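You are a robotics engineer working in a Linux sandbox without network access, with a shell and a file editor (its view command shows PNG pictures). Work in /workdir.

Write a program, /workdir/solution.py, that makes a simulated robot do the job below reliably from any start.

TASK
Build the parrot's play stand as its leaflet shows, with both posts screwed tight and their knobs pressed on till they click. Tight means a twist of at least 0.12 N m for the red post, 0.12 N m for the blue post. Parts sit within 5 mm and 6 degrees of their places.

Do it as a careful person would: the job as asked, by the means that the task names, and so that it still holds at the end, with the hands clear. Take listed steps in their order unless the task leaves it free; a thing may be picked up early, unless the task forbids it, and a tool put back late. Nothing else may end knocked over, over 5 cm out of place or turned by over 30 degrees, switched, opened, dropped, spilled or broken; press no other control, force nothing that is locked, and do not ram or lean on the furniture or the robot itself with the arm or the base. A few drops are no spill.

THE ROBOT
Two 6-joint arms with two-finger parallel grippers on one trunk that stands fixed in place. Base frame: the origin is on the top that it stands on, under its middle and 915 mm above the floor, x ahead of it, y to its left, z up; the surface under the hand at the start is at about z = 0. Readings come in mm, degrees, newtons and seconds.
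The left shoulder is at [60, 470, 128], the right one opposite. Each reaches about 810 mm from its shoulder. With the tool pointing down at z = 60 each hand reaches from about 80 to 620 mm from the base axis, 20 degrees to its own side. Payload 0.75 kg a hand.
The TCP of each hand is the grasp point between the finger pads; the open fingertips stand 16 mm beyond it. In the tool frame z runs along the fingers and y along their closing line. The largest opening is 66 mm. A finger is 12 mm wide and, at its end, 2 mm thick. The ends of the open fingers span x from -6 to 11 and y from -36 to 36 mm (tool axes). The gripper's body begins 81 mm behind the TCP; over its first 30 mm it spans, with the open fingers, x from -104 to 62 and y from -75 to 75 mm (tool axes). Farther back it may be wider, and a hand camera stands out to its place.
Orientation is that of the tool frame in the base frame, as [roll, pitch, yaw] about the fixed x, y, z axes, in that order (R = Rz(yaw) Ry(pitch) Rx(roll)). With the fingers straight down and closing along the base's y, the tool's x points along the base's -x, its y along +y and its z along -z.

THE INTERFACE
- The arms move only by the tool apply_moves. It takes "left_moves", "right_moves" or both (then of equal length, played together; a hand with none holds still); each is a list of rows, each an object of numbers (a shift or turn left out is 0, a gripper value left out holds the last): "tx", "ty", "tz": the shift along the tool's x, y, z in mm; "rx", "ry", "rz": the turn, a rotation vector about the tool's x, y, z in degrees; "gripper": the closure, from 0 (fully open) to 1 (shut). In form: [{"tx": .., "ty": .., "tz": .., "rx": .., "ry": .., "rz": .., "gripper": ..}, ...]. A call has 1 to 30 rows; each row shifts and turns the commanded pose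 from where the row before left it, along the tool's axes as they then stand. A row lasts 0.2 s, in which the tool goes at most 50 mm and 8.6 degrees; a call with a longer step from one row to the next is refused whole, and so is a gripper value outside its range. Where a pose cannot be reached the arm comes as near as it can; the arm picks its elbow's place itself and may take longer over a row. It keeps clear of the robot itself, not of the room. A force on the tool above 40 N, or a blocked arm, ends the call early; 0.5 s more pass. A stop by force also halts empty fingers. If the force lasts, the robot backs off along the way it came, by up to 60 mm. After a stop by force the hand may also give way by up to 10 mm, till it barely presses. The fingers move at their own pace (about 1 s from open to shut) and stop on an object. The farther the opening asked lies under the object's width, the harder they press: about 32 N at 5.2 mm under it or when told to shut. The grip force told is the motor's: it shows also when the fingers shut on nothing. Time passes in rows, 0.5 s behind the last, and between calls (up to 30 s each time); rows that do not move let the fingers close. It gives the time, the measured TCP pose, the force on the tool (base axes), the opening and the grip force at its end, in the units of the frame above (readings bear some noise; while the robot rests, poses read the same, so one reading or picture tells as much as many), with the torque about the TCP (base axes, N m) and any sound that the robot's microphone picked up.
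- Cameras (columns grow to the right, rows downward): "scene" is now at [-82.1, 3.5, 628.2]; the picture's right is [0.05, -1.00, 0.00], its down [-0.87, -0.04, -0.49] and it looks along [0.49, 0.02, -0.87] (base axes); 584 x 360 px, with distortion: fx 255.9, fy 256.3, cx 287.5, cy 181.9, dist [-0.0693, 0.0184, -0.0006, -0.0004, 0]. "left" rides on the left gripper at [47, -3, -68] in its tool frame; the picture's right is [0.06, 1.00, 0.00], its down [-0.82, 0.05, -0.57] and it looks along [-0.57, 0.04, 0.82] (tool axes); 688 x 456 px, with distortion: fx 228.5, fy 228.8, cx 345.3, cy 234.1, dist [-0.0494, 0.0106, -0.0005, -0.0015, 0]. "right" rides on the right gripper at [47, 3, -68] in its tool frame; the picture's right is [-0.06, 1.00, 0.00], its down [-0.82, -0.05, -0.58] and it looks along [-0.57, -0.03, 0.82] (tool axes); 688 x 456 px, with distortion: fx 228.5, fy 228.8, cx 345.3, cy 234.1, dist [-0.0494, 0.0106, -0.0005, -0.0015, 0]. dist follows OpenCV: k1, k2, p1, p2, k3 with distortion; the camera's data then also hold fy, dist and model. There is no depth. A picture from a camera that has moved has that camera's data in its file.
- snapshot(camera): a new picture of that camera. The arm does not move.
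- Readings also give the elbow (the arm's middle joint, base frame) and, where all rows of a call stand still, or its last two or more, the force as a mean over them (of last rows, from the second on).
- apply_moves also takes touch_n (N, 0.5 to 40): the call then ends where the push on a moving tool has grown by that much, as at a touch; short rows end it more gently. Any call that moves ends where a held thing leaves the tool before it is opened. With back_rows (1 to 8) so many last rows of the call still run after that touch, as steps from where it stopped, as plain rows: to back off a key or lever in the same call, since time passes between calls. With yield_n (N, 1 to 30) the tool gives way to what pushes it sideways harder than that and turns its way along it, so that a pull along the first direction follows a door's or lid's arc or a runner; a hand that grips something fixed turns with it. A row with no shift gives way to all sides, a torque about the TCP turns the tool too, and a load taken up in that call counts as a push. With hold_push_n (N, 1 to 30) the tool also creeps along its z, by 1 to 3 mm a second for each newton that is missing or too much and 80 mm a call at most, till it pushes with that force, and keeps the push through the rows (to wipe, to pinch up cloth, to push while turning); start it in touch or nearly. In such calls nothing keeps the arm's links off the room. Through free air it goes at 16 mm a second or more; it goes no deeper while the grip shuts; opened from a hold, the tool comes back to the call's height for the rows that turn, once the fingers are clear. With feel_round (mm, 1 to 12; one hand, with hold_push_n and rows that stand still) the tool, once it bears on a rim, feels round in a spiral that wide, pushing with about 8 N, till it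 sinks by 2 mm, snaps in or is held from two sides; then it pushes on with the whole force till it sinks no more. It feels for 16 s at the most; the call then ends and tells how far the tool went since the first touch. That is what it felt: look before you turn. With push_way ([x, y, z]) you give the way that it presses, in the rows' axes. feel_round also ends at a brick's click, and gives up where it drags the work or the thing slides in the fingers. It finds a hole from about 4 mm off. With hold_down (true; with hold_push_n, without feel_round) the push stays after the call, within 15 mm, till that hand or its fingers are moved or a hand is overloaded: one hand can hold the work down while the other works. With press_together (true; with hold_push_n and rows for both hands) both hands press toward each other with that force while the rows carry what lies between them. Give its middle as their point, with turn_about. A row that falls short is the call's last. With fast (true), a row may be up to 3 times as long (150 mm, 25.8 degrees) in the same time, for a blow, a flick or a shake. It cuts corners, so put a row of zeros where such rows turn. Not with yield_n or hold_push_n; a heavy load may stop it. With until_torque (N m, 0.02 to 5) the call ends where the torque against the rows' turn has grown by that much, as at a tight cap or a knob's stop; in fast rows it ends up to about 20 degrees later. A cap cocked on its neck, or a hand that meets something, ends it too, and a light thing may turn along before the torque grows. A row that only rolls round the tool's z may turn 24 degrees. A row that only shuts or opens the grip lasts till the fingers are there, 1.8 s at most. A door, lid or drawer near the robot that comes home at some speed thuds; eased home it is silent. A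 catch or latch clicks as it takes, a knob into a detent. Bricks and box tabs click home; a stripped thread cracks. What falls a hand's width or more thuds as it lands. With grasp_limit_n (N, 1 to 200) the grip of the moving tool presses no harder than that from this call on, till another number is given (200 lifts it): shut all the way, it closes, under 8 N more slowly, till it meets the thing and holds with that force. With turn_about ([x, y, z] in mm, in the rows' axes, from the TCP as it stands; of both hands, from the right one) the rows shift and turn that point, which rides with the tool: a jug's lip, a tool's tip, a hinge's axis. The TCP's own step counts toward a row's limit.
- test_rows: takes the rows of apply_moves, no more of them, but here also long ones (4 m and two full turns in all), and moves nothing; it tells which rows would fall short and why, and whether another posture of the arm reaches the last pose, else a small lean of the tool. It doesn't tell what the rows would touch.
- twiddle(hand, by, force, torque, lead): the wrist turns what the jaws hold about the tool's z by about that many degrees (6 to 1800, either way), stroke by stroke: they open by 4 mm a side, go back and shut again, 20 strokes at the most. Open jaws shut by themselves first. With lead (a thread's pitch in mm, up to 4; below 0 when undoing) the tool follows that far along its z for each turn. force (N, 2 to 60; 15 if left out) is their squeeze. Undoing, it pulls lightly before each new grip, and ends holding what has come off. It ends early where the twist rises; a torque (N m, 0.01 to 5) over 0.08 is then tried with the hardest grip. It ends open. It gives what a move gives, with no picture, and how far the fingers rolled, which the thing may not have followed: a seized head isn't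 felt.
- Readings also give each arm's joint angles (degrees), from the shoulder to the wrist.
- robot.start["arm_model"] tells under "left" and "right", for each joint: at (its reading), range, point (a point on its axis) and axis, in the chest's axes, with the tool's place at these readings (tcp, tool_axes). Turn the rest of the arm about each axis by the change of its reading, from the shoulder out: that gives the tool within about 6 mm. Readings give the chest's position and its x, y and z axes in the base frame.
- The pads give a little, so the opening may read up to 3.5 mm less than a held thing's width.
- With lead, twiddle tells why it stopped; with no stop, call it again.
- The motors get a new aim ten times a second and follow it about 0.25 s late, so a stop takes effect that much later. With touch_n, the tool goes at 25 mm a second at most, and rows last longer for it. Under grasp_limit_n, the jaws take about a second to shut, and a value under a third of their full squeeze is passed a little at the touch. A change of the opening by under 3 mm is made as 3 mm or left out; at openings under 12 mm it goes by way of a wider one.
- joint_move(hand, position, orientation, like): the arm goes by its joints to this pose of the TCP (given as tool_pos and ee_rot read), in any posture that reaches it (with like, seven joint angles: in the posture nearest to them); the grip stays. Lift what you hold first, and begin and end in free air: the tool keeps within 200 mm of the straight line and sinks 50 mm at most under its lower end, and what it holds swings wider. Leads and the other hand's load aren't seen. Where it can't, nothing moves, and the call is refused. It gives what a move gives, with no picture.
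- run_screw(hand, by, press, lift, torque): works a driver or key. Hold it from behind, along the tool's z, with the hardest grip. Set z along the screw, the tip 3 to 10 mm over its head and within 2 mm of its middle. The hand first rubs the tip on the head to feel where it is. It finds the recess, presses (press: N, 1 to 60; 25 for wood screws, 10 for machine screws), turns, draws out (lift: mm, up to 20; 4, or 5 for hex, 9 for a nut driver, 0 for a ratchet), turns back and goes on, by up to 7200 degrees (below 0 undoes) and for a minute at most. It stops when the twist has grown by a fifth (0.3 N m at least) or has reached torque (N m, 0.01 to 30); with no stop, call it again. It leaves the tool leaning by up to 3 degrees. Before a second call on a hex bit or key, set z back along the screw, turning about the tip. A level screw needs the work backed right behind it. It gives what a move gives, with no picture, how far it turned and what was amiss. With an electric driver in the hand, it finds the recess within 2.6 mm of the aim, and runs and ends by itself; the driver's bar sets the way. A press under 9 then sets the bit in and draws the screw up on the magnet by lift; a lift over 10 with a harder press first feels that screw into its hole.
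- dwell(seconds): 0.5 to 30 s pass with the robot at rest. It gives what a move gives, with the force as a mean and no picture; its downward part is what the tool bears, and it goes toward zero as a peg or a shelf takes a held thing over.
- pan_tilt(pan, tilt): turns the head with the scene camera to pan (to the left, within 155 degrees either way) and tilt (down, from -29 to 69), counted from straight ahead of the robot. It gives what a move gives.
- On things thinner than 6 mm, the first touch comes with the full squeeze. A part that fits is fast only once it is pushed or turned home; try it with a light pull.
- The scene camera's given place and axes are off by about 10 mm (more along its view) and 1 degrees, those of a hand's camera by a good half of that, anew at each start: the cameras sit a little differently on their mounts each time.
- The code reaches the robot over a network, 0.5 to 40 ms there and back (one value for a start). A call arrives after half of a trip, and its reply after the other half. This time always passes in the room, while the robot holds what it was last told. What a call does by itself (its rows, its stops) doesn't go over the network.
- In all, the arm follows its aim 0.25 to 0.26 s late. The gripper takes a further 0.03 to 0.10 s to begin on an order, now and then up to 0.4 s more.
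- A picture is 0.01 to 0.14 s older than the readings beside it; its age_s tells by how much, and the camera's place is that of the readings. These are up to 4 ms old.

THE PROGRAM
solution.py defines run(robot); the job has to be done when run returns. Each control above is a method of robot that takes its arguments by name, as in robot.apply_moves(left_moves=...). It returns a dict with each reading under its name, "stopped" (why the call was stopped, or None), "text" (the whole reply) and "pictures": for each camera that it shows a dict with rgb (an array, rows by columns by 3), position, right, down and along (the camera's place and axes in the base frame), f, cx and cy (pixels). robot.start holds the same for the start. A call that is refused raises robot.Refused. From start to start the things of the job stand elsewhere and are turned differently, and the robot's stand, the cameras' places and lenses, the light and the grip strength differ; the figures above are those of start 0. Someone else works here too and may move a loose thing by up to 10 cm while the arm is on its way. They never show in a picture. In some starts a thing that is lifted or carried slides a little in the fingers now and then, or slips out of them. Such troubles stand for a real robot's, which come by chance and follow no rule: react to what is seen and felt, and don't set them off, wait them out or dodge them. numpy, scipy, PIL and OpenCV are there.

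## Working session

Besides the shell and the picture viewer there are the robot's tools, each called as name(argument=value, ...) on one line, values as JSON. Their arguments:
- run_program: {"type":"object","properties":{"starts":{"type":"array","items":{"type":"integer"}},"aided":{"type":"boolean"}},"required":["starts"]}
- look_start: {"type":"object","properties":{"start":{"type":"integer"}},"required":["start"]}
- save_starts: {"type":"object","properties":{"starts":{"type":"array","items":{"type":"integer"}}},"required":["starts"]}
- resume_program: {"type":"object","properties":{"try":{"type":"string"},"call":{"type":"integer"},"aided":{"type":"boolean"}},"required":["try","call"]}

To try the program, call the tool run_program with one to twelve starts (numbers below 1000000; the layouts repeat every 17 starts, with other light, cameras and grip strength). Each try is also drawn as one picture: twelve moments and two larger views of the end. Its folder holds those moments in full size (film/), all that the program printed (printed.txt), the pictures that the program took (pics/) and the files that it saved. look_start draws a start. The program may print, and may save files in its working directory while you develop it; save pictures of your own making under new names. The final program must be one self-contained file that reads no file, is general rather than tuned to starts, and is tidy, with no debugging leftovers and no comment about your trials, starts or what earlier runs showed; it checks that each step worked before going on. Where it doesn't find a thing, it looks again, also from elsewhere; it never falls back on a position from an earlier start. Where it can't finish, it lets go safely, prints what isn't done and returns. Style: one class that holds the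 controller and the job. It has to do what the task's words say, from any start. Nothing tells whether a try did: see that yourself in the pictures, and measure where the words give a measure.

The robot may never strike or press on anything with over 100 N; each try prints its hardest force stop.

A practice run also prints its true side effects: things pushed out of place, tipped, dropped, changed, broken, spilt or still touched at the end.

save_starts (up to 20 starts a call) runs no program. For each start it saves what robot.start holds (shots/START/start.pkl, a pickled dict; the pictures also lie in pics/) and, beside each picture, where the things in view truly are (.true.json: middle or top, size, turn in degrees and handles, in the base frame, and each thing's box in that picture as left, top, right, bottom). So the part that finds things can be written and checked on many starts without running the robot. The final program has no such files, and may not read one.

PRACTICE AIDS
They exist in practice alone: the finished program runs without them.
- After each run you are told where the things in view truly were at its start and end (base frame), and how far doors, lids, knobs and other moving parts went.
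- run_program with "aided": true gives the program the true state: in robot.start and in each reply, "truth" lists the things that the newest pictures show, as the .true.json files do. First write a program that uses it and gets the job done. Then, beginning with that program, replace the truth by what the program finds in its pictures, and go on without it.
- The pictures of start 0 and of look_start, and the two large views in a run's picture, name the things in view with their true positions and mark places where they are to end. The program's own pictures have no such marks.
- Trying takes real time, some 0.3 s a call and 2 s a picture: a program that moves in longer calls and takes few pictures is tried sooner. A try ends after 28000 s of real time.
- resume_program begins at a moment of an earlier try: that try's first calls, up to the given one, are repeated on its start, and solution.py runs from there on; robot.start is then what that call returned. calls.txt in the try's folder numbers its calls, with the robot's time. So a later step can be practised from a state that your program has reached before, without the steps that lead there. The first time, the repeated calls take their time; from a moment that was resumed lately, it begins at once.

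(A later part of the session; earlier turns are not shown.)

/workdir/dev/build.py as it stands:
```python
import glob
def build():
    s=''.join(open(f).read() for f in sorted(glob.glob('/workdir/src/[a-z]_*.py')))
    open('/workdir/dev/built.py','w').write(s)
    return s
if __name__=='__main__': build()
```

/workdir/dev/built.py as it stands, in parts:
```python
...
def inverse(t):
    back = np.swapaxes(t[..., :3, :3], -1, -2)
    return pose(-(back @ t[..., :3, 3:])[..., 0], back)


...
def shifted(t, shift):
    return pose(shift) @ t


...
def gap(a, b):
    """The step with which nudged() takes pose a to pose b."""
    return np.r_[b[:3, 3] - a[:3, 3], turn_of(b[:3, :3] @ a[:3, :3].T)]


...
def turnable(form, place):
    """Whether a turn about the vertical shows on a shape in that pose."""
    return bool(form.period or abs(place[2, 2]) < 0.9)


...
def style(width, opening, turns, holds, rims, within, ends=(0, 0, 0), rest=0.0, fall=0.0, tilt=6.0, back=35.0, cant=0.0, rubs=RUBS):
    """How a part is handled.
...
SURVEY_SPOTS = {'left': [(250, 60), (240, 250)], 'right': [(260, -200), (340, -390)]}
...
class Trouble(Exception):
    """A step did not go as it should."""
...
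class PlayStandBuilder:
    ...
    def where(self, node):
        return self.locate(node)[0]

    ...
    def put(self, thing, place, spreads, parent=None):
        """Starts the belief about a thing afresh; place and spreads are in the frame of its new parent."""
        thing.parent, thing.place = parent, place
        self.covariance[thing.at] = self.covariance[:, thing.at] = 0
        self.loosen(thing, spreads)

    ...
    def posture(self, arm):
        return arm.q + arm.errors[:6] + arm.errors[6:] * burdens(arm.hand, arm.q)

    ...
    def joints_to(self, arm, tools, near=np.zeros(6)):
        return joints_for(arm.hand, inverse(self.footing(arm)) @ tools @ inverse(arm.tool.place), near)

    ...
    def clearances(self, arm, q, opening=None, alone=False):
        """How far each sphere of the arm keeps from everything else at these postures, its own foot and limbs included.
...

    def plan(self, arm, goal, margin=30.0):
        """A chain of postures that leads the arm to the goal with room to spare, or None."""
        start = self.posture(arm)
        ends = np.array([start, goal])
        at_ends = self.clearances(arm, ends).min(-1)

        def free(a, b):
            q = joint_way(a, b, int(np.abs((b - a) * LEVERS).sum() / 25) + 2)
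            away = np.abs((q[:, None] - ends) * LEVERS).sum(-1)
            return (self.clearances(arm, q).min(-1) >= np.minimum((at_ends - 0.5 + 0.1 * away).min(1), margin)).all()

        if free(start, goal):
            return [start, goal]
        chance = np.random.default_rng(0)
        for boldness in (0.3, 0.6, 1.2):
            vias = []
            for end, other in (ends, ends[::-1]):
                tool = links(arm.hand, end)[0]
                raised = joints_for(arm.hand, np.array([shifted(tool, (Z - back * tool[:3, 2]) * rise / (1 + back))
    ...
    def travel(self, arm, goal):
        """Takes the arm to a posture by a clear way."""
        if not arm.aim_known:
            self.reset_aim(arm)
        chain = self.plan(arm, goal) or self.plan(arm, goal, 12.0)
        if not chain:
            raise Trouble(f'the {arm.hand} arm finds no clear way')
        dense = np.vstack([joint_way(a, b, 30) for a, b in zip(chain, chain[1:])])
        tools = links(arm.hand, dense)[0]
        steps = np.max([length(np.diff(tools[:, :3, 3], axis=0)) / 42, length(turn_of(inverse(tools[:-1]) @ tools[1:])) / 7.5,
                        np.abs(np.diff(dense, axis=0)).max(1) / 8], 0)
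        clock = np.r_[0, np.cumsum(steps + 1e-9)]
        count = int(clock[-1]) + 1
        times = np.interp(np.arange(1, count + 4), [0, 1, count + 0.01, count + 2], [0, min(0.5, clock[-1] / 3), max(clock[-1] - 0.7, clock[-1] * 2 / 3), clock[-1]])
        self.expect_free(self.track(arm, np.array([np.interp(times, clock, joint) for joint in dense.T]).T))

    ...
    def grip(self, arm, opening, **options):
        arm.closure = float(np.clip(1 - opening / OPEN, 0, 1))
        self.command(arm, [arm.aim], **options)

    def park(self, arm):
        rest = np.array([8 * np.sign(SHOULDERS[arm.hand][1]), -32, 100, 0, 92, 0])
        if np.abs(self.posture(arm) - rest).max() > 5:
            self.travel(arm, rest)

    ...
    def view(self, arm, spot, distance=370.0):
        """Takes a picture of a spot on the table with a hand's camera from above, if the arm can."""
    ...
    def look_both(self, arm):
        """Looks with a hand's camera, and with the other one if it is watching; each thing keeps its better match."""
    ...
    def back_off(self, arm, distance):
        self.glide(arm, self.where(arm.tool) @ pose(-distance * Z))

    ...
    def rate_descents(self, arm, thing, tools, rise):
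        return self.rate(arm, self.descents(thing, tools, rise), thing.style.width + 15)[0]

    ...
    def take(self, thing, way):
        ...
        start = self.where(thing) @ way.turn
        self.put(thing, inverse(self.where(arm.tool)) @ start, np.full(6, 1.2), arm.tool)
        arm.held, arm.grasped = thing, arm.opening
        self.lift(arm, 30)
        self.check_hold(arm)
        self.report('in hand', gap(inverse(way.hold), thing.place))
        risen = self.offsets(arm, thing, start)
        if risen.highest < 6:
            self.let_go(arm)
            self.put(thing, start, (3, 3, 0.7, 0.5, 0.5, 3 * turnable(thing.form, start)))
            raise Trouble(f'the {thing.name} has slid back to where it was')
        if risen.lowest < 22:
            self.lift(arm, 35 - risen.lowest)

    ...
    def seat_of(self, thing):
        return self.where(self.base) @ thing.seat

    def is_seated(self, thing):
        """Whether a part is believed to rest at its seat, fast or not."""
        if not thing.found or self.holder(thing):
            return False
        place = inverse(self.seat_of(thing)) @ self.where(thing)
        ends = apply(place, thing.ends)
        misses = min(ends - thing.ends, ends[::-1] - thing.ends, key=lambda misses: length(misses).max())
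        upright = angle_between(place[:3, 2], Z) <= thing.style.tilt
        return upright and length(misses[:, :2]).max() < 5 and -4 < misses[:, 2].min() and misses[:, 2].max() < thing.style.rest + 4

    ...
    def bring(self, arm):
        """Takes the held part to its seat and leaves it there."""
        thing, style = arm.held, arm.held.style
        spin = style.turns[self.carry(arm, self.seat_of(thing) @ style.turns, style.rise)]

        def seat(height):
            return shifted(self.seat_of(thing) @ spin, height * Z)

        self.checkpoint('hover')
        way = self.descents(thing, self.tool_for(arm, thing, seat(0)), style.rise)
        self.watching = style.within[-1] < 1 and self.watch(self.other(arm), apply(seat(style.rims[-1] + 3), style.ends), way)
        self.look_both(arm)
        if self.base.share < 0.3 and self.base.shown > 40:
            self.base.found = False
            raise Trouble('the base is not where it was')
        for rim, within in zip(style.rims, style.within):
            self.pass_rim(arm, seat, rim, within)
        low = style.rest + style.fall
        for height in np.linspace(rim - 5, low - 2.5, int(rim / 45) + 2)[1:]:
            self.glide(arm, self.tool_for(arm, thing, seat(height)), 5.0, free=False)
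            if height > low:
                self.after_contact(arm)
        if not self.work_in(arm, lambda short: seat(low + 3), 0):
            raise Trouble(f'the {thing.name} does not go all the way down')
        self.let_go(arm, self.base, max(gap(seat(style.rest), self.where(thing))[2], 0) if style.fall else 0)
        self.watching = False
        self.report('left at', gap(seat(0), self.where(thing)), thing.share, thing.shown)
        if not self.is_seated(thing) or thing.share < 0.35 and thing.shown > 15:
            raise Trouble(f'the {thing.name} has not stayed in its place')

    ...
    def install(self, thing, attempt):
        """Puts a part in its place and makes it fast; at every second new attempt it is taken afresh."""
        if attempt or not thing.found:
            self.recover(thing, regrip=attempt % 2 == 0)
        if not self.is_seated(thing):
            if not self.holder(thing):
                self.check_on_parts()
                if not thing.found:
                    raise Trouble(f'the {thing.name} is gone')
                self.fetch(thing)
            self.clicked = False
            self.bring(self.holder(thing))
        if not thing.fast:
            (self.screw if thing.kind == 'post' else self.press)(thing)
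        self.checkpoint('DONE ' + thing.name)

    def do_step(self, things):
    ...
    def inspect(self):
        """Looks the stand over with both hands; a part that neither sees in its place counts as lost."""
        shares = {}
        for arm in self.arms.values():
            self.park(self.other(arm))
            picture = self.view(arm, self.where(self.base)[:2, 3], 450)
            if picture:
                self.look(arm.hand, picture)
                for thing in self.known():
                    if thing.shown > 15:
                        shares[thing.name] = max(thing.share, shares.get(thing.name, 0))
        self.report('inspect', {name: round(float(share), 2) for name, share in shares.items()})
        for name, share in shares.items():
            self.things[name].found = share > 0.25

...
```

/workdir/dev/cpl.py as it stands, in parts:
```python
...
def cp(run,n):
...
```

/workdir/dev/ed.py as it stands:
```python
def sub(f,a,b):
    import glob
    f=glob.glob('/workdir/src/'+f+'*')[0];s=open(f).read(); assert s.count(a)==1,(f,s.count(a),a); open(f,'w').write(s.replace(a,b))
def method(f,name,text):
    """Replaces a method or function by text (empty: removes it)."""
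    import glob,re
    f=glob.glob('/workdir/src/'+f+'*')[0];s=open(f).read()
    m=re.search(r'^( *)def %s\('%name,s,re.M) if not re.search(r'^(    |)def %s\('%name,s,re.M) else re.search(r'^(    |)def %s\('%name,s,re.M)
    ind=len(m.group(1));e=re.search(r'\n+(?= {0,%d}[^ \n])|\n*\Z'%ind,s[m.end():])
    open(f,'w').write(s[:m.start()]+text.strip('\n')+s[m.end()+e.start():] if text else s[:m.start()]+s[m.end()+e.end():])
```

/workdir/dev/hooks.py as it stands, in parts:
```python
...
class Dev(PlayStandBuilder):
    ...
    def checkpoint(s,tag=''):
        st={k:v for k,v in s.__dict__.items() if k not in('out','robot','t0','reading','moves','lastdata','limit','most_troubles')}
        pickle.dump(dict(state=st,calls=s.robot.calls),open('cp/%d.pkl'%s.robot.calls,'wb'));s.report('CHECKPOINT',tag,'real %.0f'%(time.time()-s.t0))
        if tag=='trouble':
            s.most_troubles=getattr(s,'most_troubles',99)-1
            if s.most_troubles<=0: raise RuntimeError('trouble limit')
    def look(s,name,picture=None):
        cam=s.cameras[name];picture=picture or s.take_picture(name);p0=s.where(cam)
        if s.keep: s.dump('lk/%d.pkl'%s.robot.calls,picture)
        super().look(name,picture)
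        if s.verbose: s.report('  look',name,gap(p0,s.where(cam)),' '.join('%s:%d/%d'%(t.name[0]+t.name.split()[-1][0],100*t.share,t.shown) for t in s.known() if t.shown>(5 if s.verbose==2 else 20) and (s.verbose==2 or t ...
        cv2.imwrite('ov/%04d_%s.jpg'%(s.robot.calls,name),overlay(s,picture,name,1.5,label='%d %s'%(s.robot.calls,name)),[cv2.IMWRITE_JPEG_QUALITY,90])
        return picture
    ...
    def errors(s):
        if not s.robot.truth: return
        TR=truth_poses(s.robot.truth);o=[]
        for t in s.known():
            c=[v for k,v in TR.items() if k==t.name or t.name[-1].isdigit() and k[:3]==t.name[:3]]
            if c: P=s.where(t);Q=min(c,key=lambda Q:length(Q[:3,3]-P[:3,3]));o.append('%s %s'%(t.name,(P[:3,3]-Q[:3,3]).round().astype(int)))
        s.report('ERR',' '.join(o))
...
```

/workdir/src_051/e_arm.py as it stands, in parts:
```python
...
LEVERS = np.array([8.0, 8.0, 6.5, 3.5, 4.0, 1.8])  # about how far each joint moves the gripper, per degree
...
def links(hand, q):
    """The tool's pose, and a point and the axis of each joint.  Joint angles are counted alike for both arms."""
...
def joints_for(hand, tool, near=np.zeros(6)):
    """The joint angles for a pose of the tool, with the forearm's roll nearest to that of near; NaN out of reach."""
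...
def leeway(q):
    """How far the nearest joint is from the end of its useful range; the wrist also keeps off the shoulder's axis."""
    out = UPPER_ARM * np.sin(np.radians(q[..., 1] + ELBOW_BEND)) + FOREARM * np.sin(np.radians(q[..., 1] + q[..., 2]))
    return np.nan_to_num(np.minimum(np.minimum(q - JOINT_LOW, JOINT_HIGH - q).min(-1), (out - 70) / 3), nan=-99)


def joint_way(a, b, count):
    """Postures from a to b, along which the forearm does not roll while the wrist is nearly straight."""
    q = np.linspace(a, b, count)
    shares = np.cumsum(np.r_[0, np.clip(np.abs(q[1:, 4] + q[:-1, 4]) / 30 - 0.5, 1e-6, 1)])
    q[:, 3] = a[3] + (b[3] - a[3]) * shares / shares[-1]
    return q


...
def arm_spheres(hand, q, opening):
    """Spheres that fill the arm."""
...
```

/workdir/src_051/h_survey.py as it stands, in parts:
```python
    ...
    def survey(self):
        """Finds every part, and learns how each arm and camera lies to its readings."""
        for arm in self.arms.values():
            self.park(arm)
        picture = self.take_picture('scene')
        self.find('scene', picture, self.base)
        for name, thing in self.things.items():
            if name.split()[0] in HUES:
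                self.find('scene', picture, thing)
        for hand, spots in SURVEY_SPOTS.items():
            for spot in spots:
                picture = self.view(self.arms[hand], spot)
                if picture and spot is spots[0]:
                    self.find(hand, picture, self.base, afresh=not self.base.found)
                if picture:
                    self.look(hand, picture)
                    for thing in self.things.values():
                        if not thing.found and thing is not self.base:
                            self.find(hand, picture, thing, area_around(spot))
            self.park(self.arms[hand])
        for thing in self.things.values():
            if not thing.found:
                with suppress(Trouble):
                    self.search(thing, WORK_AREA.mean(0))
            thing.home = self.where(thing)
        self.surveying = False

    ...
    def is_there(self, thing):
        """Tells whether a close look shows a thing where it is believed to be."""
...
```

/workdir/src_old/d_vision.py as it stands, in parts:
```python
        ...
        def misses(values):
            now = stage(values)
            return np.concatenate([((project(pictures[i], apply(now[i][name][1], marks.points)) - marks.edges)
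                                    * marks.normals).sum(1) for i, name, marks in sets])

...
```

View /workdir/dev/c.png

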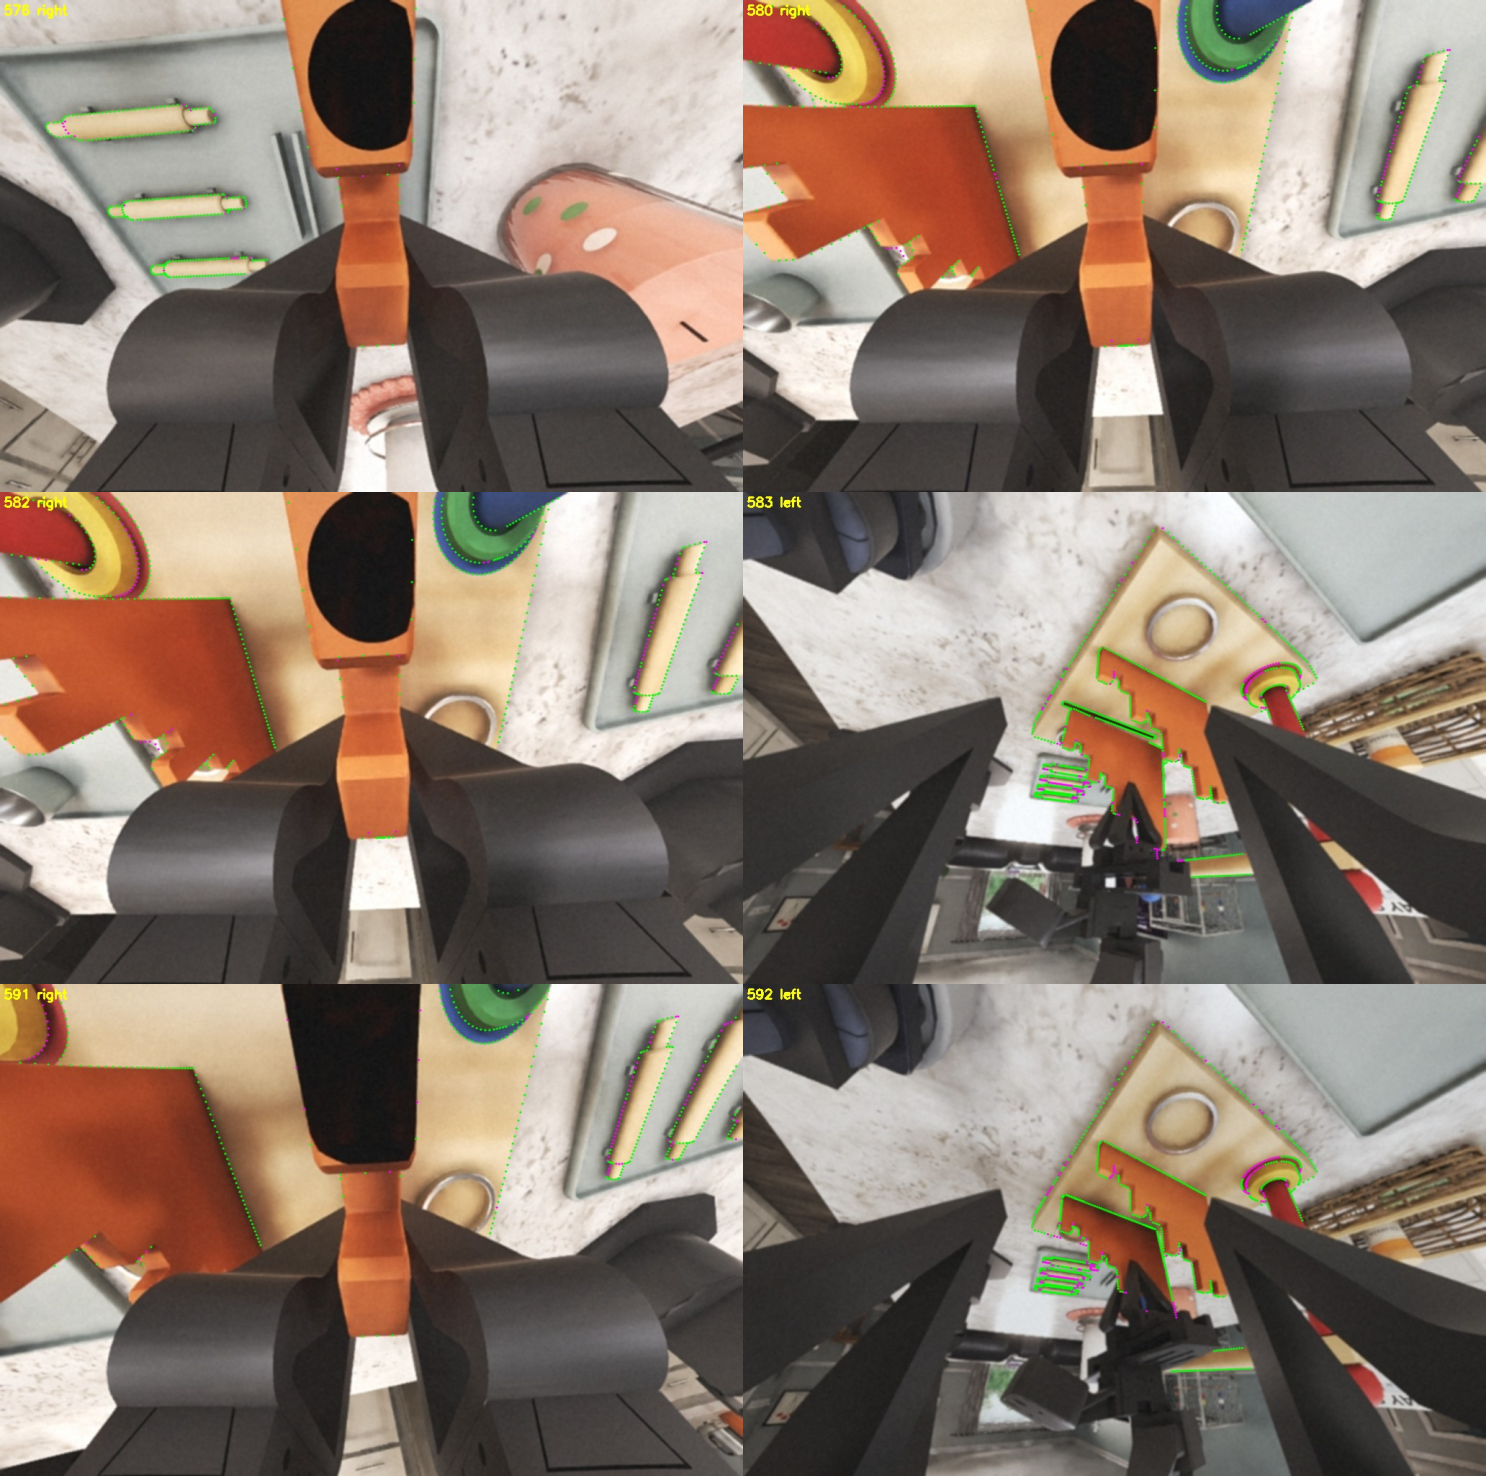

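```bash
cd /workdir; cat dev/cpl.py; ls runs/051_start71/cp; grep -l "no clear way" runs/*/out.txt; cat > /tmp/t.py <<'E'
import sys;sys.path.insert(0,'/workdir/dev')
from cpl import *
B=cp('051_start71',178);arm=B.arms['right'];t=arm.held
ends=B.seat_of(t)@t.style.turns;tools=ends@inverse(t.place)
costs=B.rate_descents(arm,t,tools,t.style.rise);print(costs.round(1))
print('start',B.posture(arm).round(0),B.clearances(arm,B.posture(arm)).min())
import time
for k in np.argsort(costs)[:4]:
    if costs[k]==np.inf: break
    q=B.joints_to(arm,shifted(tools[k],t.style.rise*Z));t0=time.time()
    print(k,costs[k],q.round(0),B.clearances(arm,q).min(),B.clearances(arm,q).argmin(),[None if c is None else np.array(c).round(0) for c in (B.plan(arm,q),B.plan(arm,q,12.))],time.time()-t0)
print(B.posture(B.arms['left']))
E
python3 /tmp/t.py
```

```text
from core import *
import hooks
def cp(run,n):
    d=pickle.load(open('/workdir/runs/%s/cp/%d.pkl'%(run,n),'rb'))
    B=PlayStandBuilder.__new__(PlayStandBuilder);B.__dict__.update(d['state'])
    for k,f in kit().items():
        t=B.things[k];t.form=f;t.style=STYLES.get(t.kind);t.seat=seats().get(k)
        if t.style: t.ends=t.style.ends
    for t in B.things.values(): t.__dict__.setdefault('home',pose(-99*Z))
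    B.report=lambda *w:print(*w)
    return B
def why(B,arm,tools,opening):
    q=B.joints_to(arm,tools);spare=leeway(q-arm.errors[:6]).min(-1)
    for k in range(len(tools)):
        if np.isnan(q[k]).any(): print(k,'nan');continue
        c=B.clearances(arm,q[k],opening,alone=True).min(-2)
        print(k,q[k,0].round(),q[k,-1].round(),'spare %.0f'%spare[k],'step %.0f'%np.abs(np.diff(q[k],axis=0)).max(),[round(float(g.min()),1) for g in np.split(c,[TIPS,FINGERS],-1)])
110.pkl
15.pkl
165.pkl
178.pkl
183.pkl
214.pkl
246.pkl
261.pkl
296.pkl
30.pkl
315.pkl
334.pkl
348.pkl
387.pkl
424.pkl
466.pkl
481.pkl
506.pkl
522.pkl
547.pkl
562.pkl
576.pkl
589.pkl
599.pkl
613.pkl
623.pkl
636.pkl
652.pkl
666.pkl
676.pkl
692.pkl
702.pkl
90.pkl
runs/012_start1/out.txt
runs/042_start6/out.txt
runs/043_start25/out.txt
runs/048_start42/out.txt
runs/050_start54/out.txt
runs/050_start59/out.txt
runs/051_start71/out.txt
[inf inf inf inf inf 8.1 4.1 3.7 3.6 inf inf inf inf inf inf inf inf inf inf inf inf inf inf inf]
start [ -32.   17.  122.   52.   72. -138.] 9.5398376845705
8 3.6391083560210977 [ 72.  15.  81. -43.  50.  60.] 19.524001443412054 110 [None, None] 5.57740592956543
7 3.746728940473536 [ 75.  22.  71. -48.  66.  72.] 19.52133676789042 110 [None, None] 5.900785446166992
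6 4.124827004832673 [ 77.  31.  55. -50.  82.  79.] 19.51817523657162 114 [None, None] 6.142705202102661
5 8.13968569023309 [ 77.  47.  27. -53. 102.  79.] 19.51568953319014 116 [None, None] 4.077422618865967
[  8.46 -32.23 100.23  -0.61  92.23   0.58]
```

```bash
cd /workdir; cat >> /tmp/t.py <<'E'
goal=B.joints_to(arm,shifted(tools[8],t.style.rise*Z));start=B.posture(arm)
ends=np.array([start,goal]);at_ends=B.clearances(arm,ends).min(-1)
def prof(a,b,margin=12):
    q = joint_way(a, b, int(np.abs((b - a) * LEVERS).sum() / 25) + 2)
    away = np.abs((q[:, None] - ends) * LEVERS).sum(-1)
    c=B.clearances(arm,q)
    return (c.min(-1)-np.minimum((at_ends - 0.5 + 0.1 * away).min(1), margin)).min().round(1),c.min(0).argmin()
for end in ends:
    tool=links('right',end)[0]
    raised = joints_for(arm.hand, np.array([shifted(tool, (Z - back * tool[:3, 2]) * rise / (1 + back)) for back in (0, 3) for rise in (30, 70, 120, 180)]), end)
    for v in raised: print(v.round(0),leeway(v-arm.errors[:6]).round(0),prof(end,v) if not np.isnan(v).any() else None)
print(len(B.arm_spheres(arm)),B.where(arm.tool)[:3,3])
E
python3 /tmp/t.py | tail -18; sed -n 1,58p src/e_arm.py
```

```text
[  8.46 -32.23 100.23  -0.61  92.23   0.58]
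[ -32.   12.  121.   51.   76. -134.] 36.0 (np.float64(-2.7), np.int64(99))
[ -32.    7.  118.   50.   80. -128.] 41.0 (np.float64(-3.9), np.int64(99))
[ -32.    2.  113.   49.   87. -121.] 35.0 (np.float64(-6.9), np.int64(99))
[ -32.   -1.  106.   49.   94. -112.] 28.0 (np.float64(-12.7), np.int64(99))
[ -34.   14.  120.   50.   76. -136.] 33.0 (np.float64(-0.7), np.int64(99))
[ -38.   12.  116.   47.   82. -133.] 36.0 (np.float64(-12.3), np.int64(35))
[ -42.   10.  111.   44.   90. -130.] 32.0 (np.float64(-36.8), np.int64(28))
[ -47.   10.  102.   42.   99. -127.] 23.0 (np.float64(-45.0), np.int64(35))
[ 72.  15.  76. -40.  54.  55.] 47.0 (np.float64(7.5), np.int64(110))
[ 72.  15.  67. -37.  61.  50.] 42.0 (np.float64(7.5), np.int64(110))
[ 72.  18.  53. -34.  70.  42.] 28.0 (np.float64(7.5), np.int64(110))
[72. nan nan nan nan nan] -99.0 None
[ 73.  12.  81. -42.  53.  59.] 46.0 (np.float64(7.5), np.int64(110))
[ 76.   9.  80. -41.  58.  58.] 44.0 (np.float64(7.5), np.int64(110))
[ 79.   5.  78. -41.  65.  56.] 40.0 (np.float64(7.5), np.int64(110))
[ 83.   2.  73. -41.  73.  54.] 36.0 (np.float64(7.5), np.int64(110))
100 [ 391.77 -497.8    50.52]


# ---------------------------------------------------------------- the arms

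HANDS = ('left', 'right')
SHOULDERS = {'left': np.array([60.0, 470.0, 128.0]), 'right': np.array([60.0, -470.0, 128.0])}
MIRROR = {'left': np.array([-1, 1, 1, -1, 1, -1]), 'right': np.ones(6)}
UPPER_ARM, ELBOW_BEND, FOREARM, HAND = 305.94, 11.31, 300.0, 200.0
JOINT_LOW, JOINT_HIGH = np.array([-120, -95, 25, -165, -98, -168]), np.array([120, 64, 168, 165, 122, 168])
DOWN = about(1, 180.0)
OPEN = 66.0
LEVERS = np.array([8.0, 8.0, 6.5, 3.5, 4.0, 1.8])  # about how far each joint moves the gripper, per degree
# How far each joint trails its command: per N m that it bears, by friction, and by friction per N m.
TRAIL = np.array([[0, -0.155, -0.13, -0.3, -0.3, 0], [0.27, 0.15, 0.28, 0.12, 0.1, 0.24], [0, 0.07, 0.03, 0, 0, 0]]).T
TRAIL_SPREAD = np.array([[0, 0.03, 0.03, 0.15, 0.15, 0], [0.08, 0.1, 0.1, 0.04, 0.05, 0.08], [0, 0.01, 0.01, 0, 0, 0]]).T


def joints_of(reading, hand):
    return np.delete(np.array(reading[hand + '_joint angles'], float), 2) * MIRROR[hand]


def links(hand, q):
    """The tool's pose, and a point and the axis of each joint.  Joint angles are counted alike for both arms."""
    base = pose(SHOULDERS[hand]) @ about(2, q[..., 0])
    elbow = base @ about(1, q[..., 1] + ELBOW_BEND) @ pose(UPPER_ARM * Z) @ about(1, q[..., 2] - ELBOW_BEND)
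    wrist = elbow @ pose(FOREARM * Z) @ about(2, q[..., 3])
    tool = wrist @ about(1, q[..., 4]) @ about(2, q[..., 5]) @ pose(HAND * Z)
    return (tool, np.stack([t[..., :3, 3] for t in (base, base, elbow, wrist, wrist, wrist)], -2),
            np.stack([t[..., :3, k] for t, k in zip((base, base, elbow, wrist, wrist, tool), (2, 1, 1, 2, 1, 2))], -2))


def joints_for(hand, tool, near=np.zeros(6)):
    """The joint angles for a pose of the tool, with the forearm's roll nearest to that of near; NaN out of reach."""
    wrist = tool[..., :3, 3] - HAND * tool[..., :3, 2] - SHOULDERS[hand]
    out, up, span = length(wrist[..., :2]), wrist[..., 2], length(wrist)
    span = np.where((span > 60) & (span < UPPER_ARM + FOREARM), span, np.nan)
    upper = np.arctan2(out, up) - np.arccos((span ** 2 + UPPER_ARM ** 2 - FOREARM ** 2) / (2 * span * UPPER_ARM))
    fore = np.degrees(np.arctan2(out - UPPER_ARM * np.sin(upper), up - UPPER_ARM * np.cos(upper)))
    q1, q2 = np.degrees(np.arctan2(wrist[..., 1], wrist[..., 0])), np.degrees(upper) - ELBOW_BEND
    rest = about(1, -fore) @ about(2, -q1) @ tool
    q4, q5, q6 = np.degrees([np.arctan2(rest[..., 1, 2], rest[..., 0, 2]), np.arccos(np.clip(rest[..., 2, 2], -1, 1)),
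                             np.arctan2(rest[..., 2, 1], -rest[..., 2, 0])])
    flip = np.abs(wrap(q4 - near[..., 3])) > 90
    return np.stack([q1, q2, fore - q2, wrap(q4 + 180 * flip), np.where(flip, -q5, q5), wrap(q6 + 180 * flip)], -1)


def leeway(q):
    """How far the nearest joint is from the end of its useful range; the wrist also keeps off the shoulder's axis."""
    out = UPPER_ARM * np.sin(np.radians(q[..., 1] + ELBOW_BEND)) + FOREARM * np.sin(np.radians(q[..., 1] + q[..., 2]))
    return np.nan_to_num(np.minimum(np.minimum(q - JOINT_LOW, JOINT_HIGH - q).min(-1), (out - 70) / 3), nan=-99)


def joint_way(a, b, count):
    """Postures from a to b, along which the forearm does not roll while the wrist is nearly straight."""
    q = np.linspace(a, b, count)
    shares = np.cumsum(np.r_[0, np.clip(np.abs(q[1:, 4] + q[:-1, 4]) / 30 - 0.5, 1e-6, 1)])
    q[:, 3] = a[3] + (b[3] - a[3]) * shares / shares[-1]
    return q
```

```bash
cd /workdir; cat dev/ed.py; cat > /tmp/e.py <<'E'
import sys;sys.path.insert(0,'/workdir/dev')
from ed import *
sub('g_','''    def plan(self, arm, goal, margin=30.0):
        """A chain of postures that leads the arm to the goal with room to spare, or None."""
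        start = self.posture(arm)
        ends = np.array([start, goal])
        at_ends = self.clearances(arm, ends).min(-1)

        def free(a, b):
            q = joint_way(a, b, int(np.abs((b - a) * LEVERS).sum() / 25) + 2)
            away = np.abs((q[:, None] - ends) * LEVERS).sum(-1)
            return (self.clearances(arm, q).min(-1) >= np.minimum((at_ends - 0.5 + 0.1 * away).min(1), margin)).all()
''','''    def plan(self, arm, goal, margin=30.0, grace=0.0):
        """A chain of postures that leads the arm to the goal with room to spare, or None.

        The room has to grow toward the margin from each end on; for a way of grace, it need only not shrink.
        """
        start = self.posture(arm)
        ends = np.array([start, goal])
        at_ends = self.clearances(arm, ends)

        def free(a, b):
            q = joint_way(a, b, int(np.abs((b - a) * LEVERS).sum() / 25) + 2)
            away = np.abs((q[:, None] - ends) * LEVERS).sum(-1, keepdims=True)
            needs = np.minimum(at_ends.min(-1, keepdims=True) + 0.1 * away, at_ends + 0.1 * np.maximum(away - grace, 0))
            return (self.clearances(arm, q) >= np.minimum(needs.min(1) - 0.5, margin)).all()
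''')
sub('g_','self.plan(arm, goal) or self.plan(arm, goal, 12.0)','self.plan(arm, goal) or self.plan(arm, goal, 30.0, 150.0) or self.plan(arm, goal, 12.0, 150.0)')
E
python3 /tmp/e.py; python3 dev/build.py; for r in 042_start6 043_start25 048_start42 050_start54 050_start59; do grep -B4 "no clear way" runs/$r/out.txt | grep -v "look " | cut -c1-120 | head -6; ls runs/$r/cp | wc -l; done
```

```text
def sub(f,a,b):
    import glob
    f=glob.glob('/workdir/src/'+f+'*')[0];s=open(f).read(); assert s.count(a)==1,(f,s.count(a),a); open(f,'w').write(s.replace(a,b))
def method(f,name,text):
    """Replaces a method or function by text (empty: removes it)."""
    import glob,re
    f=glob.glob('/workdir/src/'+f+'*')[0];s=open(f).read()
    m=re.search(r'^( *)def %s\('%name,s,re.M) if not re.search(r'^(    |)def %s\('%name,s,re.M) else re.search(r'^(    |)def %s\('%name,s,re.M)
    ind=len(m.group(1));e=re.search(r'\n+(?= {0,%d}[^ \n])|\n*\Z'%ind,s[m.end():])
    open(f,'w').write(s[:m.start()]+text.strip('\n')+s[m.end()+e.start():] if text else s[:m.start()]+s[m.end()+e.end():])
 102   170    TEXT apply_moves right hand out of reach, approached as far as the arm can: row 1 (row 1: the arm is stret
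 104   171    TEXT apply_moves right hand out of reach, approached as far as the arm can: row 1 (row 1: the arm is stret
 108   180 TROUBLE the right arm finds no clear way
--
  File "/workdir/dev/built.py", line 1251, in park
    self.travel(arm, rest)
5
 186   258   miss [-0.41 -0.2  -0.4  -0.14  0.04  0.26  0.24] 0.46
 187   260 gripped yellow ring 43.8 31.1
 189   262 in hand [ 0.13  0.06 -0.11  0.24 -0.5  -0.21]
 189   262 TROUBLE the right arm finds no clear way
32
 173   264   miss [-0.83 -0.14 -0.83 -0.13 -0.02  0.4  -1.4 ] 0.84
 174   266 gripped yellow ring 43.5 25.4
 176   268 in hand [-1.63  0.14  0.04  0.22 -0.4  -0.14]
 176   268 TROUBLE the right arm finds no clear way
34
 181   271   miss [ 0.31  0.23  0.29  0.16 -0.37  0.12  0.24] 0.38
 182   273 gripped yellow ring 43.2 25.5
 184   274 in hand [-0.14 -0.02  0.16  0.38 -0.49 -0.06]
 184   274 TROUBLE the right arm finds no clear way
32
 195   286   miss [ 0.4   0.12  0.42  0.2   0.24  0.05 -0.05] 0.47
 196   288 gripped yellow ring 43.2 32.5
 198   289 in hand [-0.59 -0.    1.03  0.07 -0.33 -0.29]
 198   289 TROUBLE the right arm finds no clear way
32
```

```bash
cd /workdir; cat > /tmp/t.py <<'E'
import sys,time;sys.path.insert(0,'/workdir/dev')
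from cpl import *
for run,n in (('051_start71',178),('043_start25',189),('048_start42',176),('050_start54',184),('050_start59',198)):
    B=cp(run,n);arm=B.arms['right'];t=arm.held
    ends=B.seat_of(t)@t.style.turns;tools=ends@inverse(t.place)
    costs=B.rate_descents(arm,t,tools,t.style.rise);k=costs.argmin()
    q=B.joints_to(arm,shifted(tools[k],t.style.rise*Z))
    c=B.clearances(arm,B.posture(arm));print(run,c.min().round(1),c.argmin())
    for a in ((30,0),(30,150),(12,0),(12,150)):
        t0=time.time();ch=B.plan(arm,q,*a);print('  ',a,None if ch is None else np.array(ch).round(0).astype(int).tolist(),round(time.time()-t0,1))
E
python3 /tmp/t.py
```

```text
051_start71 9.5 99
   (30, 0) None 2.6
   (30, 150) [[-32, 17, 122, 52, 72, -138], [-24, -21, 135, 9, 43, -138], [76, 9, 80, -41, 58, 58], [72, 15, 81, -43, 50, 60]] 3.9
   (12, 0) None 2.9
   (12, 150) [[-32, 17, 122, 52, 72, -138], [-24, -21, 135, 9, 43, -138], [72, 15, 81, -43, 50, 60], [72, 15, 81, -43, 50, 60]] 4.6
043_start25 8.3 99
   (30, 0) None 2.5
   (30, 150) [[-31, 17, 122, 52, 71, -137], [-24, -22, 135, 9, 42, -137], [76, 9, 80, -42, 59, 59], [72, 15, 81, -43, 51, 61]] 4.0
   (12, 0) None 3.0
   (12, 150) [[-31, 17, 122, 52, 71, -137], [-24, -22, 135, 9, 42, -137], [72, 15, 81, -43, 51, 61], [72, 15, 81, -43, 51, 61]] 4.7
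048_start42 8.3 99
   (30, 0) None 2.6
   (30, 150) [[-31, 17, 122, 53, 72, -138], [-24, -22, 135, 9, 42, -138], [76, 8, 81, -42, 58, 59], [72, 14, 82, -43, 50, 61]] 4.0
   (12, 0) None 3.0
   (12, 150) [[-31, 17, 122, 53, 72, -138], [-24, -22, 135, 9, 42, -138], [73, 11, 82, -43, 53, 60], [72, 14, 82, -43, 50, 61]] 4.1
050_start54 10.2 99
   (30, 0) None 2.6
   (30, 150) [[-32, 16, 122, 52, 72, -137], [-24, -22, 135, 8, 43, -137], [75, 9, 80, -40, 57, 57], [72, 15, 81, -42, 49, 59]] 4.1
   (12, 0) None 3.0
   (12, 150) [[-32, 16, 122, 52, 72, -137], [-24, -22, 135, 8, 43, -137], [73, 12, 81, -41, 53, 58], [72, 15, 81, -42, 49, 59]] 4.8
050_start59 9.8 99
   (30, 0) None 2.6
   (30, 150) [[-31, 16, 122, 53, 71, -137], [-25, -22, 136, 12, 39, -142], [71, 4, 85, -30, 47, 40], [69, 12, 84, -31, 40, 42]] 4.1
   (12, 0) None 3.1
   (12, 150) [[-31, 16, 122, 53, 71, -137], [-25, -22, 136, 12, 39, -142], [69, 12, 84, -31, 40, 42], [69, 12, 84, -31, 40, 42]] 4.6
```

```bash
cd /workdir; cat > /tmp/e.py <<'E'
import sys;sys.path.insert(0,'/workdir/dev')
from ed import *
method('i_','let_go','''
    def let_go(self, arm, place, spreads, parent=None):
        """Opens the fingers round the held part, which should come to rest at that place, backs off and looks at it."""
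        thing, arm.held = arm.held, None
        self.put(thing, place, spreads, parent)
        self.grip(arm, thing.style.width + 15)
        self.back_off(arm, thing.style.back)
        self.look_both(arm)
''')
sub('i_','''            self.let_go(arm)
            self.put(thing, start, (3, 3, 0.7, 0.5, 0.5, 3 * turnable(thing.form, start)))
''','''            self.let_go(arm, start, (3, 3, 0.7, 0.5, 0.5, 3 * turnable(thing.form, start)))
''')
sub('i_','''        self.let_go(arm)
        self.put(thing, spot, (3, 3, 0.7, 0.3, 0.3, 3 * turnable(thing.form, spot)))
        self.look(arm.hand)
''','''        self.let_go(arm, spot, (3, 3, 0.7, 0.3, 0.3, 3 * turnable(thing.form, spot)))
''')
sub('i_','''        self.let_go(arm, self.base, max(gap(seat(style.rest), self.where(thing))[2], 0) if style.fall else 0)
''','''        place = thing.seat if style.fall else inverse(self.where(self.base)) @ self.where(thing)
        self.let_go(arm, place, np.full(6, 0.8 if style.fall else 1.5), self.base)
''')
sub('i_','and -4 < misses[:, 2].min()','and -9 < misses[:, 2].min()')
sub('j_','''        self.checkpoint('DONE ' + thing.name)
''','''        if thing.kind != 'post':
            self.put(thing, thing.seat, np.full(6, 0.7), self.base)
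        self.checkpoint('DONE ' + thing.name)
''')
sub('j_','''        """Looks the stand over with both hands; a part that neither sees in its place counts as lost."""''',
 '''        """Looks the stand over with both hands; a part that does not show in its place even from nearby counts as lost."""''')
sub('j_','self.things[name].found = share > 0.25','self.things[name].found = share > 0.25 or self.is_there(self.things[name])')
sub('h_','''        for hand, spots in SURVEY_SPOTS.items():
            for spot in spots:
                picture = self.view(self.arms[hand], spot)
''','''        for hand, spots in SURVEY_SPOTS.items():
            match = 0
            for spot in spots:
                picture = self.view(self.arms[hand], spot)
''')
sub('h_','''                    self.look(hand, picture)
                    for thing''','''                    self.look(hand, picture)
                    match = max(match, self.base.share)
                    for thing''')
sub('h_','''            self.park(self.arms[hand])
        for thing in self.things.values():''','''            self.park(self.arms[hand])
            if match < 0.3 and not self.arms[hand].calibrated:
                raise Trouble(f'the {hand} camera shows neither the base nor its own fingers clearly')
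        for thing in self.things.values():''')
E
python3 /tmp/e.py; python3 dev/build.py; sed -n 1,35p src/h_survey.py; cat dev/dev_solution.py; cat dev/hooks.py
```

```text
    # ------------------------------------------------------------ finding the parts

    def survey(self):
        """Finds every part, and learns how each arm and camera lies to its readings."""
        for arm in self.arms.values():
            self.park(arm)
        picture = self.take_picture('scene')
        self.find('scene', picture, self.base)
        for name, thing in self.things.items():
            if name.split()[0] in HUES:
                self.find('scene', picture, thing)
        for hand, spots in SURVEY_SPOTS.items():
            match = 0
            for spot in spots:
                picture = self.view(self.arms[hand], spot)
                if picture and spot is spots[0]:
                    self.find(hand, picture, self.base, afresh=not self.base.found)
                if picture:
                    self.look(hand, picture)
                    match = max(match, self.base.share)
                    for thing in self.things.values():
                        if not thing.found and thing is not self.base:
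                            self.find(hand, picture, thing, area_around(spot))
            self.park(self.arms[hand])
            if match < 0.3 and not self.arms[hand].calibrated:
                raise Trouble(f'the {hand} camera shows neither the base nor its own fingers clearly')
        for thing in self.things.values():
            if not thing.found:
                with suppress(Trouble):
                    self.search(thing, WORK_AREA.mean(0))
            thing.home = self.where(thing)
        self.surveying = False

    def look_at(self, spot, distance=370.0):
import sys; sys.path.insert(0,'/workdir/dev')
from hooks import *
def run(robot):
    B=Dev(robot);B.limit=1300;B.most_troubles=9
    B.guarded(B.run)
"""Dev wrapper: logs calls, saves overlays and checkpoints."""
from core import *
import built,traceback
class Spy:
    def __init__(s,robot,B): s.r=robot;s.B=B;s.start=robot.start;s.Refused=robot.Refused;s.calls=0;s.seen={};s.last=robot.start;s.truth=robot.start.get('truth');s.robot0=s.truth or []
    def __getattr__(s,name):
        f=getattr(s.r,name)
        def g(**kw):
            if s.calls>=getattr(s.B,'limit',1e9): raise RuntimeError('call limit')
            s.calls+=1;r=f(**kw)
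            if name=='snapshot': s.B.lastname=kw['camera'];s.B.lastdata=r['pictures'][kw['camera']]
            if r.get('truth'):
                s.truth=r['truth']
                held=[a.held.kind for a in s.B.arms.values() if a.held] if hasattr(s.B,'arms') else []
                for t in s.truth:
                    c=np.array(t['centre']);old=s.seen.setdefault(t['name'],[])
                    if not any(length(c-o)<4.5 for o in old):
                        if old and len(old)>=sum(u['name']==t['name'] for u in s.robot0) and not any(h in t['name'] for h in held): s.B.report('   TRUTH',t['name'],c,t['yaw'],t['tilt'])
                        old.append(c)
            if name not in('snapshot','test_rows'):
                s.last=r;extra=[l for l in r['text'].split('\n') if l and not l.startswith(('left_','right_','clock','chest','head','stops so far')) and 'joints allow' not in l]
                if extra: s.B.report('   TEXT',name,' | '.join(extra))
            return r
        return g
class Dev(PlayStandBuilder):
    keep=True
    def __init__(s,robot,resume=None):
        s.out=open('out.txt','w');s.t0=time.time();s.n=0;s.moves=[];s.verbose=True
        os.makedirs('ov',exist_ok=True);os.makedirs('lk',exist_ok=True);os.makedirs('cp',exist_ok=True)
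        if resume:
            d=pickle.load(open(resume,'rb'));s.__dict__.update(d['state']);s.robot=Spy(robot,s);s.robot.calls=d['calls'];s.reading=robot.start
            for n,f in kit().items():
                t=s.things[n];t.form=f;t.style=STYLES.get(t.kind);t.seat=seats().get(n)
                if t.style: t.ends=t.style.ends
            for t in s.things.values(): t.__dict__.setdefault('home',pose(-99*Z))
        else: super().__init__(Spy(robot,s))
    def report(s,*w):
        if w[0]=='  slide': return
        print('%4d %5.0f'%(s.robot.calls,s.reading.get('clock',0)),*[round(x,2) if isinstance(x,float) else x for x in w],file=s.out,flush=True)
    def dump(s,path,picture):
        forms={t.name:t.form for t in s.things.values()}
        for t in s.things.values(): t.form=None
        st={k:v for k,v in s.__dict__.items() if k not in('out','robot','t0','reading','moves','lastdata','limit','most_troubles')}
        pickle.dump(dict(state=st,pic=s.lastdata,free=np.packbits(picture.free),truth=s.robot.truth),open(path,'wb'))
        for t in s.things.values(): t.form=forms[t.name]
    def checkpoint(s,tag=''):
        st={k:v for k,v in s.__dict__.items() if k not in('out','robot','t0','reading','moves','lastdata','limit','most_troubles')}
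        pickle.dump(dict(state=st,calls=s.robot.calls),open('cp/%d.pkl'%s.robot.calls,'wb'));s.report('CHECKPOINT',tag,'real %.0f'%(time.time()-s.t0))
        if tag=='trouble':
            s.most_troubles=getattr(s,'most_troubles',99)-1
            if s.most_troubles<=0: raise RuntimeError('trouble limit')
    def look(s,name,picture=None):
        cam=s.cameras[name];picture=picture or s.take_picture(name);p0=s.where(cam)
        if s.keep: s.dump('lk/%d.pkl'%s.robot.calls,picture)
        super().look(name,picture)
        if s.verbose: s.report('  look',name,gap(p0,s.where(cam)),' '.join('%s:%d/%d'%(t.name[0]+t.name.split()[-1][0],100*t.share,t.shown) for t in s.known() if t.shown>(5 if s.verbose==2 else 20) and (s.verbose==2 or t is s.base or t.parent or t.share<.4)))
        cv2.imwrite('ov/%04d_%s.jpg'%(s.robot.calls,name),overlay(s,picture,name,1.5,label='%d %s'%(s.robot.calls,name)),[cv2.IMWRITE_JPEG_QUALITY,90])
        return picture
    def track(s,arm,postures,free=True,**o):
        q0=arm.q.copy();r=super().track(arm,postures,free,**o)
        s.moves.append((arm.hand,q0,[s.as_told(arm,q) for q in postures[-4:]],arm.q.copy(),free,r,len(postures),s.robot.calls))
        return r
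    def errors(s):
        if not s.robot.truth: return
        TR=truth_poses(s.robot.truth);o=[]
        for t in s.known():
            c=[v for k,v in TR.items() if k==t.name or t.name[-1].isdigit() and k[:3]==t.name[:3]]
            if c: P=s.where(t);Q=min(c,key=lambda Q:length(Q[:3,3]-P[:3,3]));o.append('%s %s'%(t.name,(P[:3,3]-Q[:3,3]).round().astype(int)))
        s.report('ERR',' '.join(o))
    def guarded(s,f):
        try: f()
        except Exception: s.report(traceback.format_exc());print(traceback.format_exc()[-120:])
        pickle.dump(s.moves,open('moves.pkl','wb'));s.report('END real %.0f'%(time.time()-s.t0))
```

```bash
cd /workdir; rm -rf src_052; cp -r src src_052; cp dev/dev_solution.py solution.py; rm -rf shots/5*; rm -rf runs/04[0-6]*/pics runs/04[0-6]*/lk; df -h . | tail -1
```

```text
/dev/vda        252G   26G   56G  32% /
```

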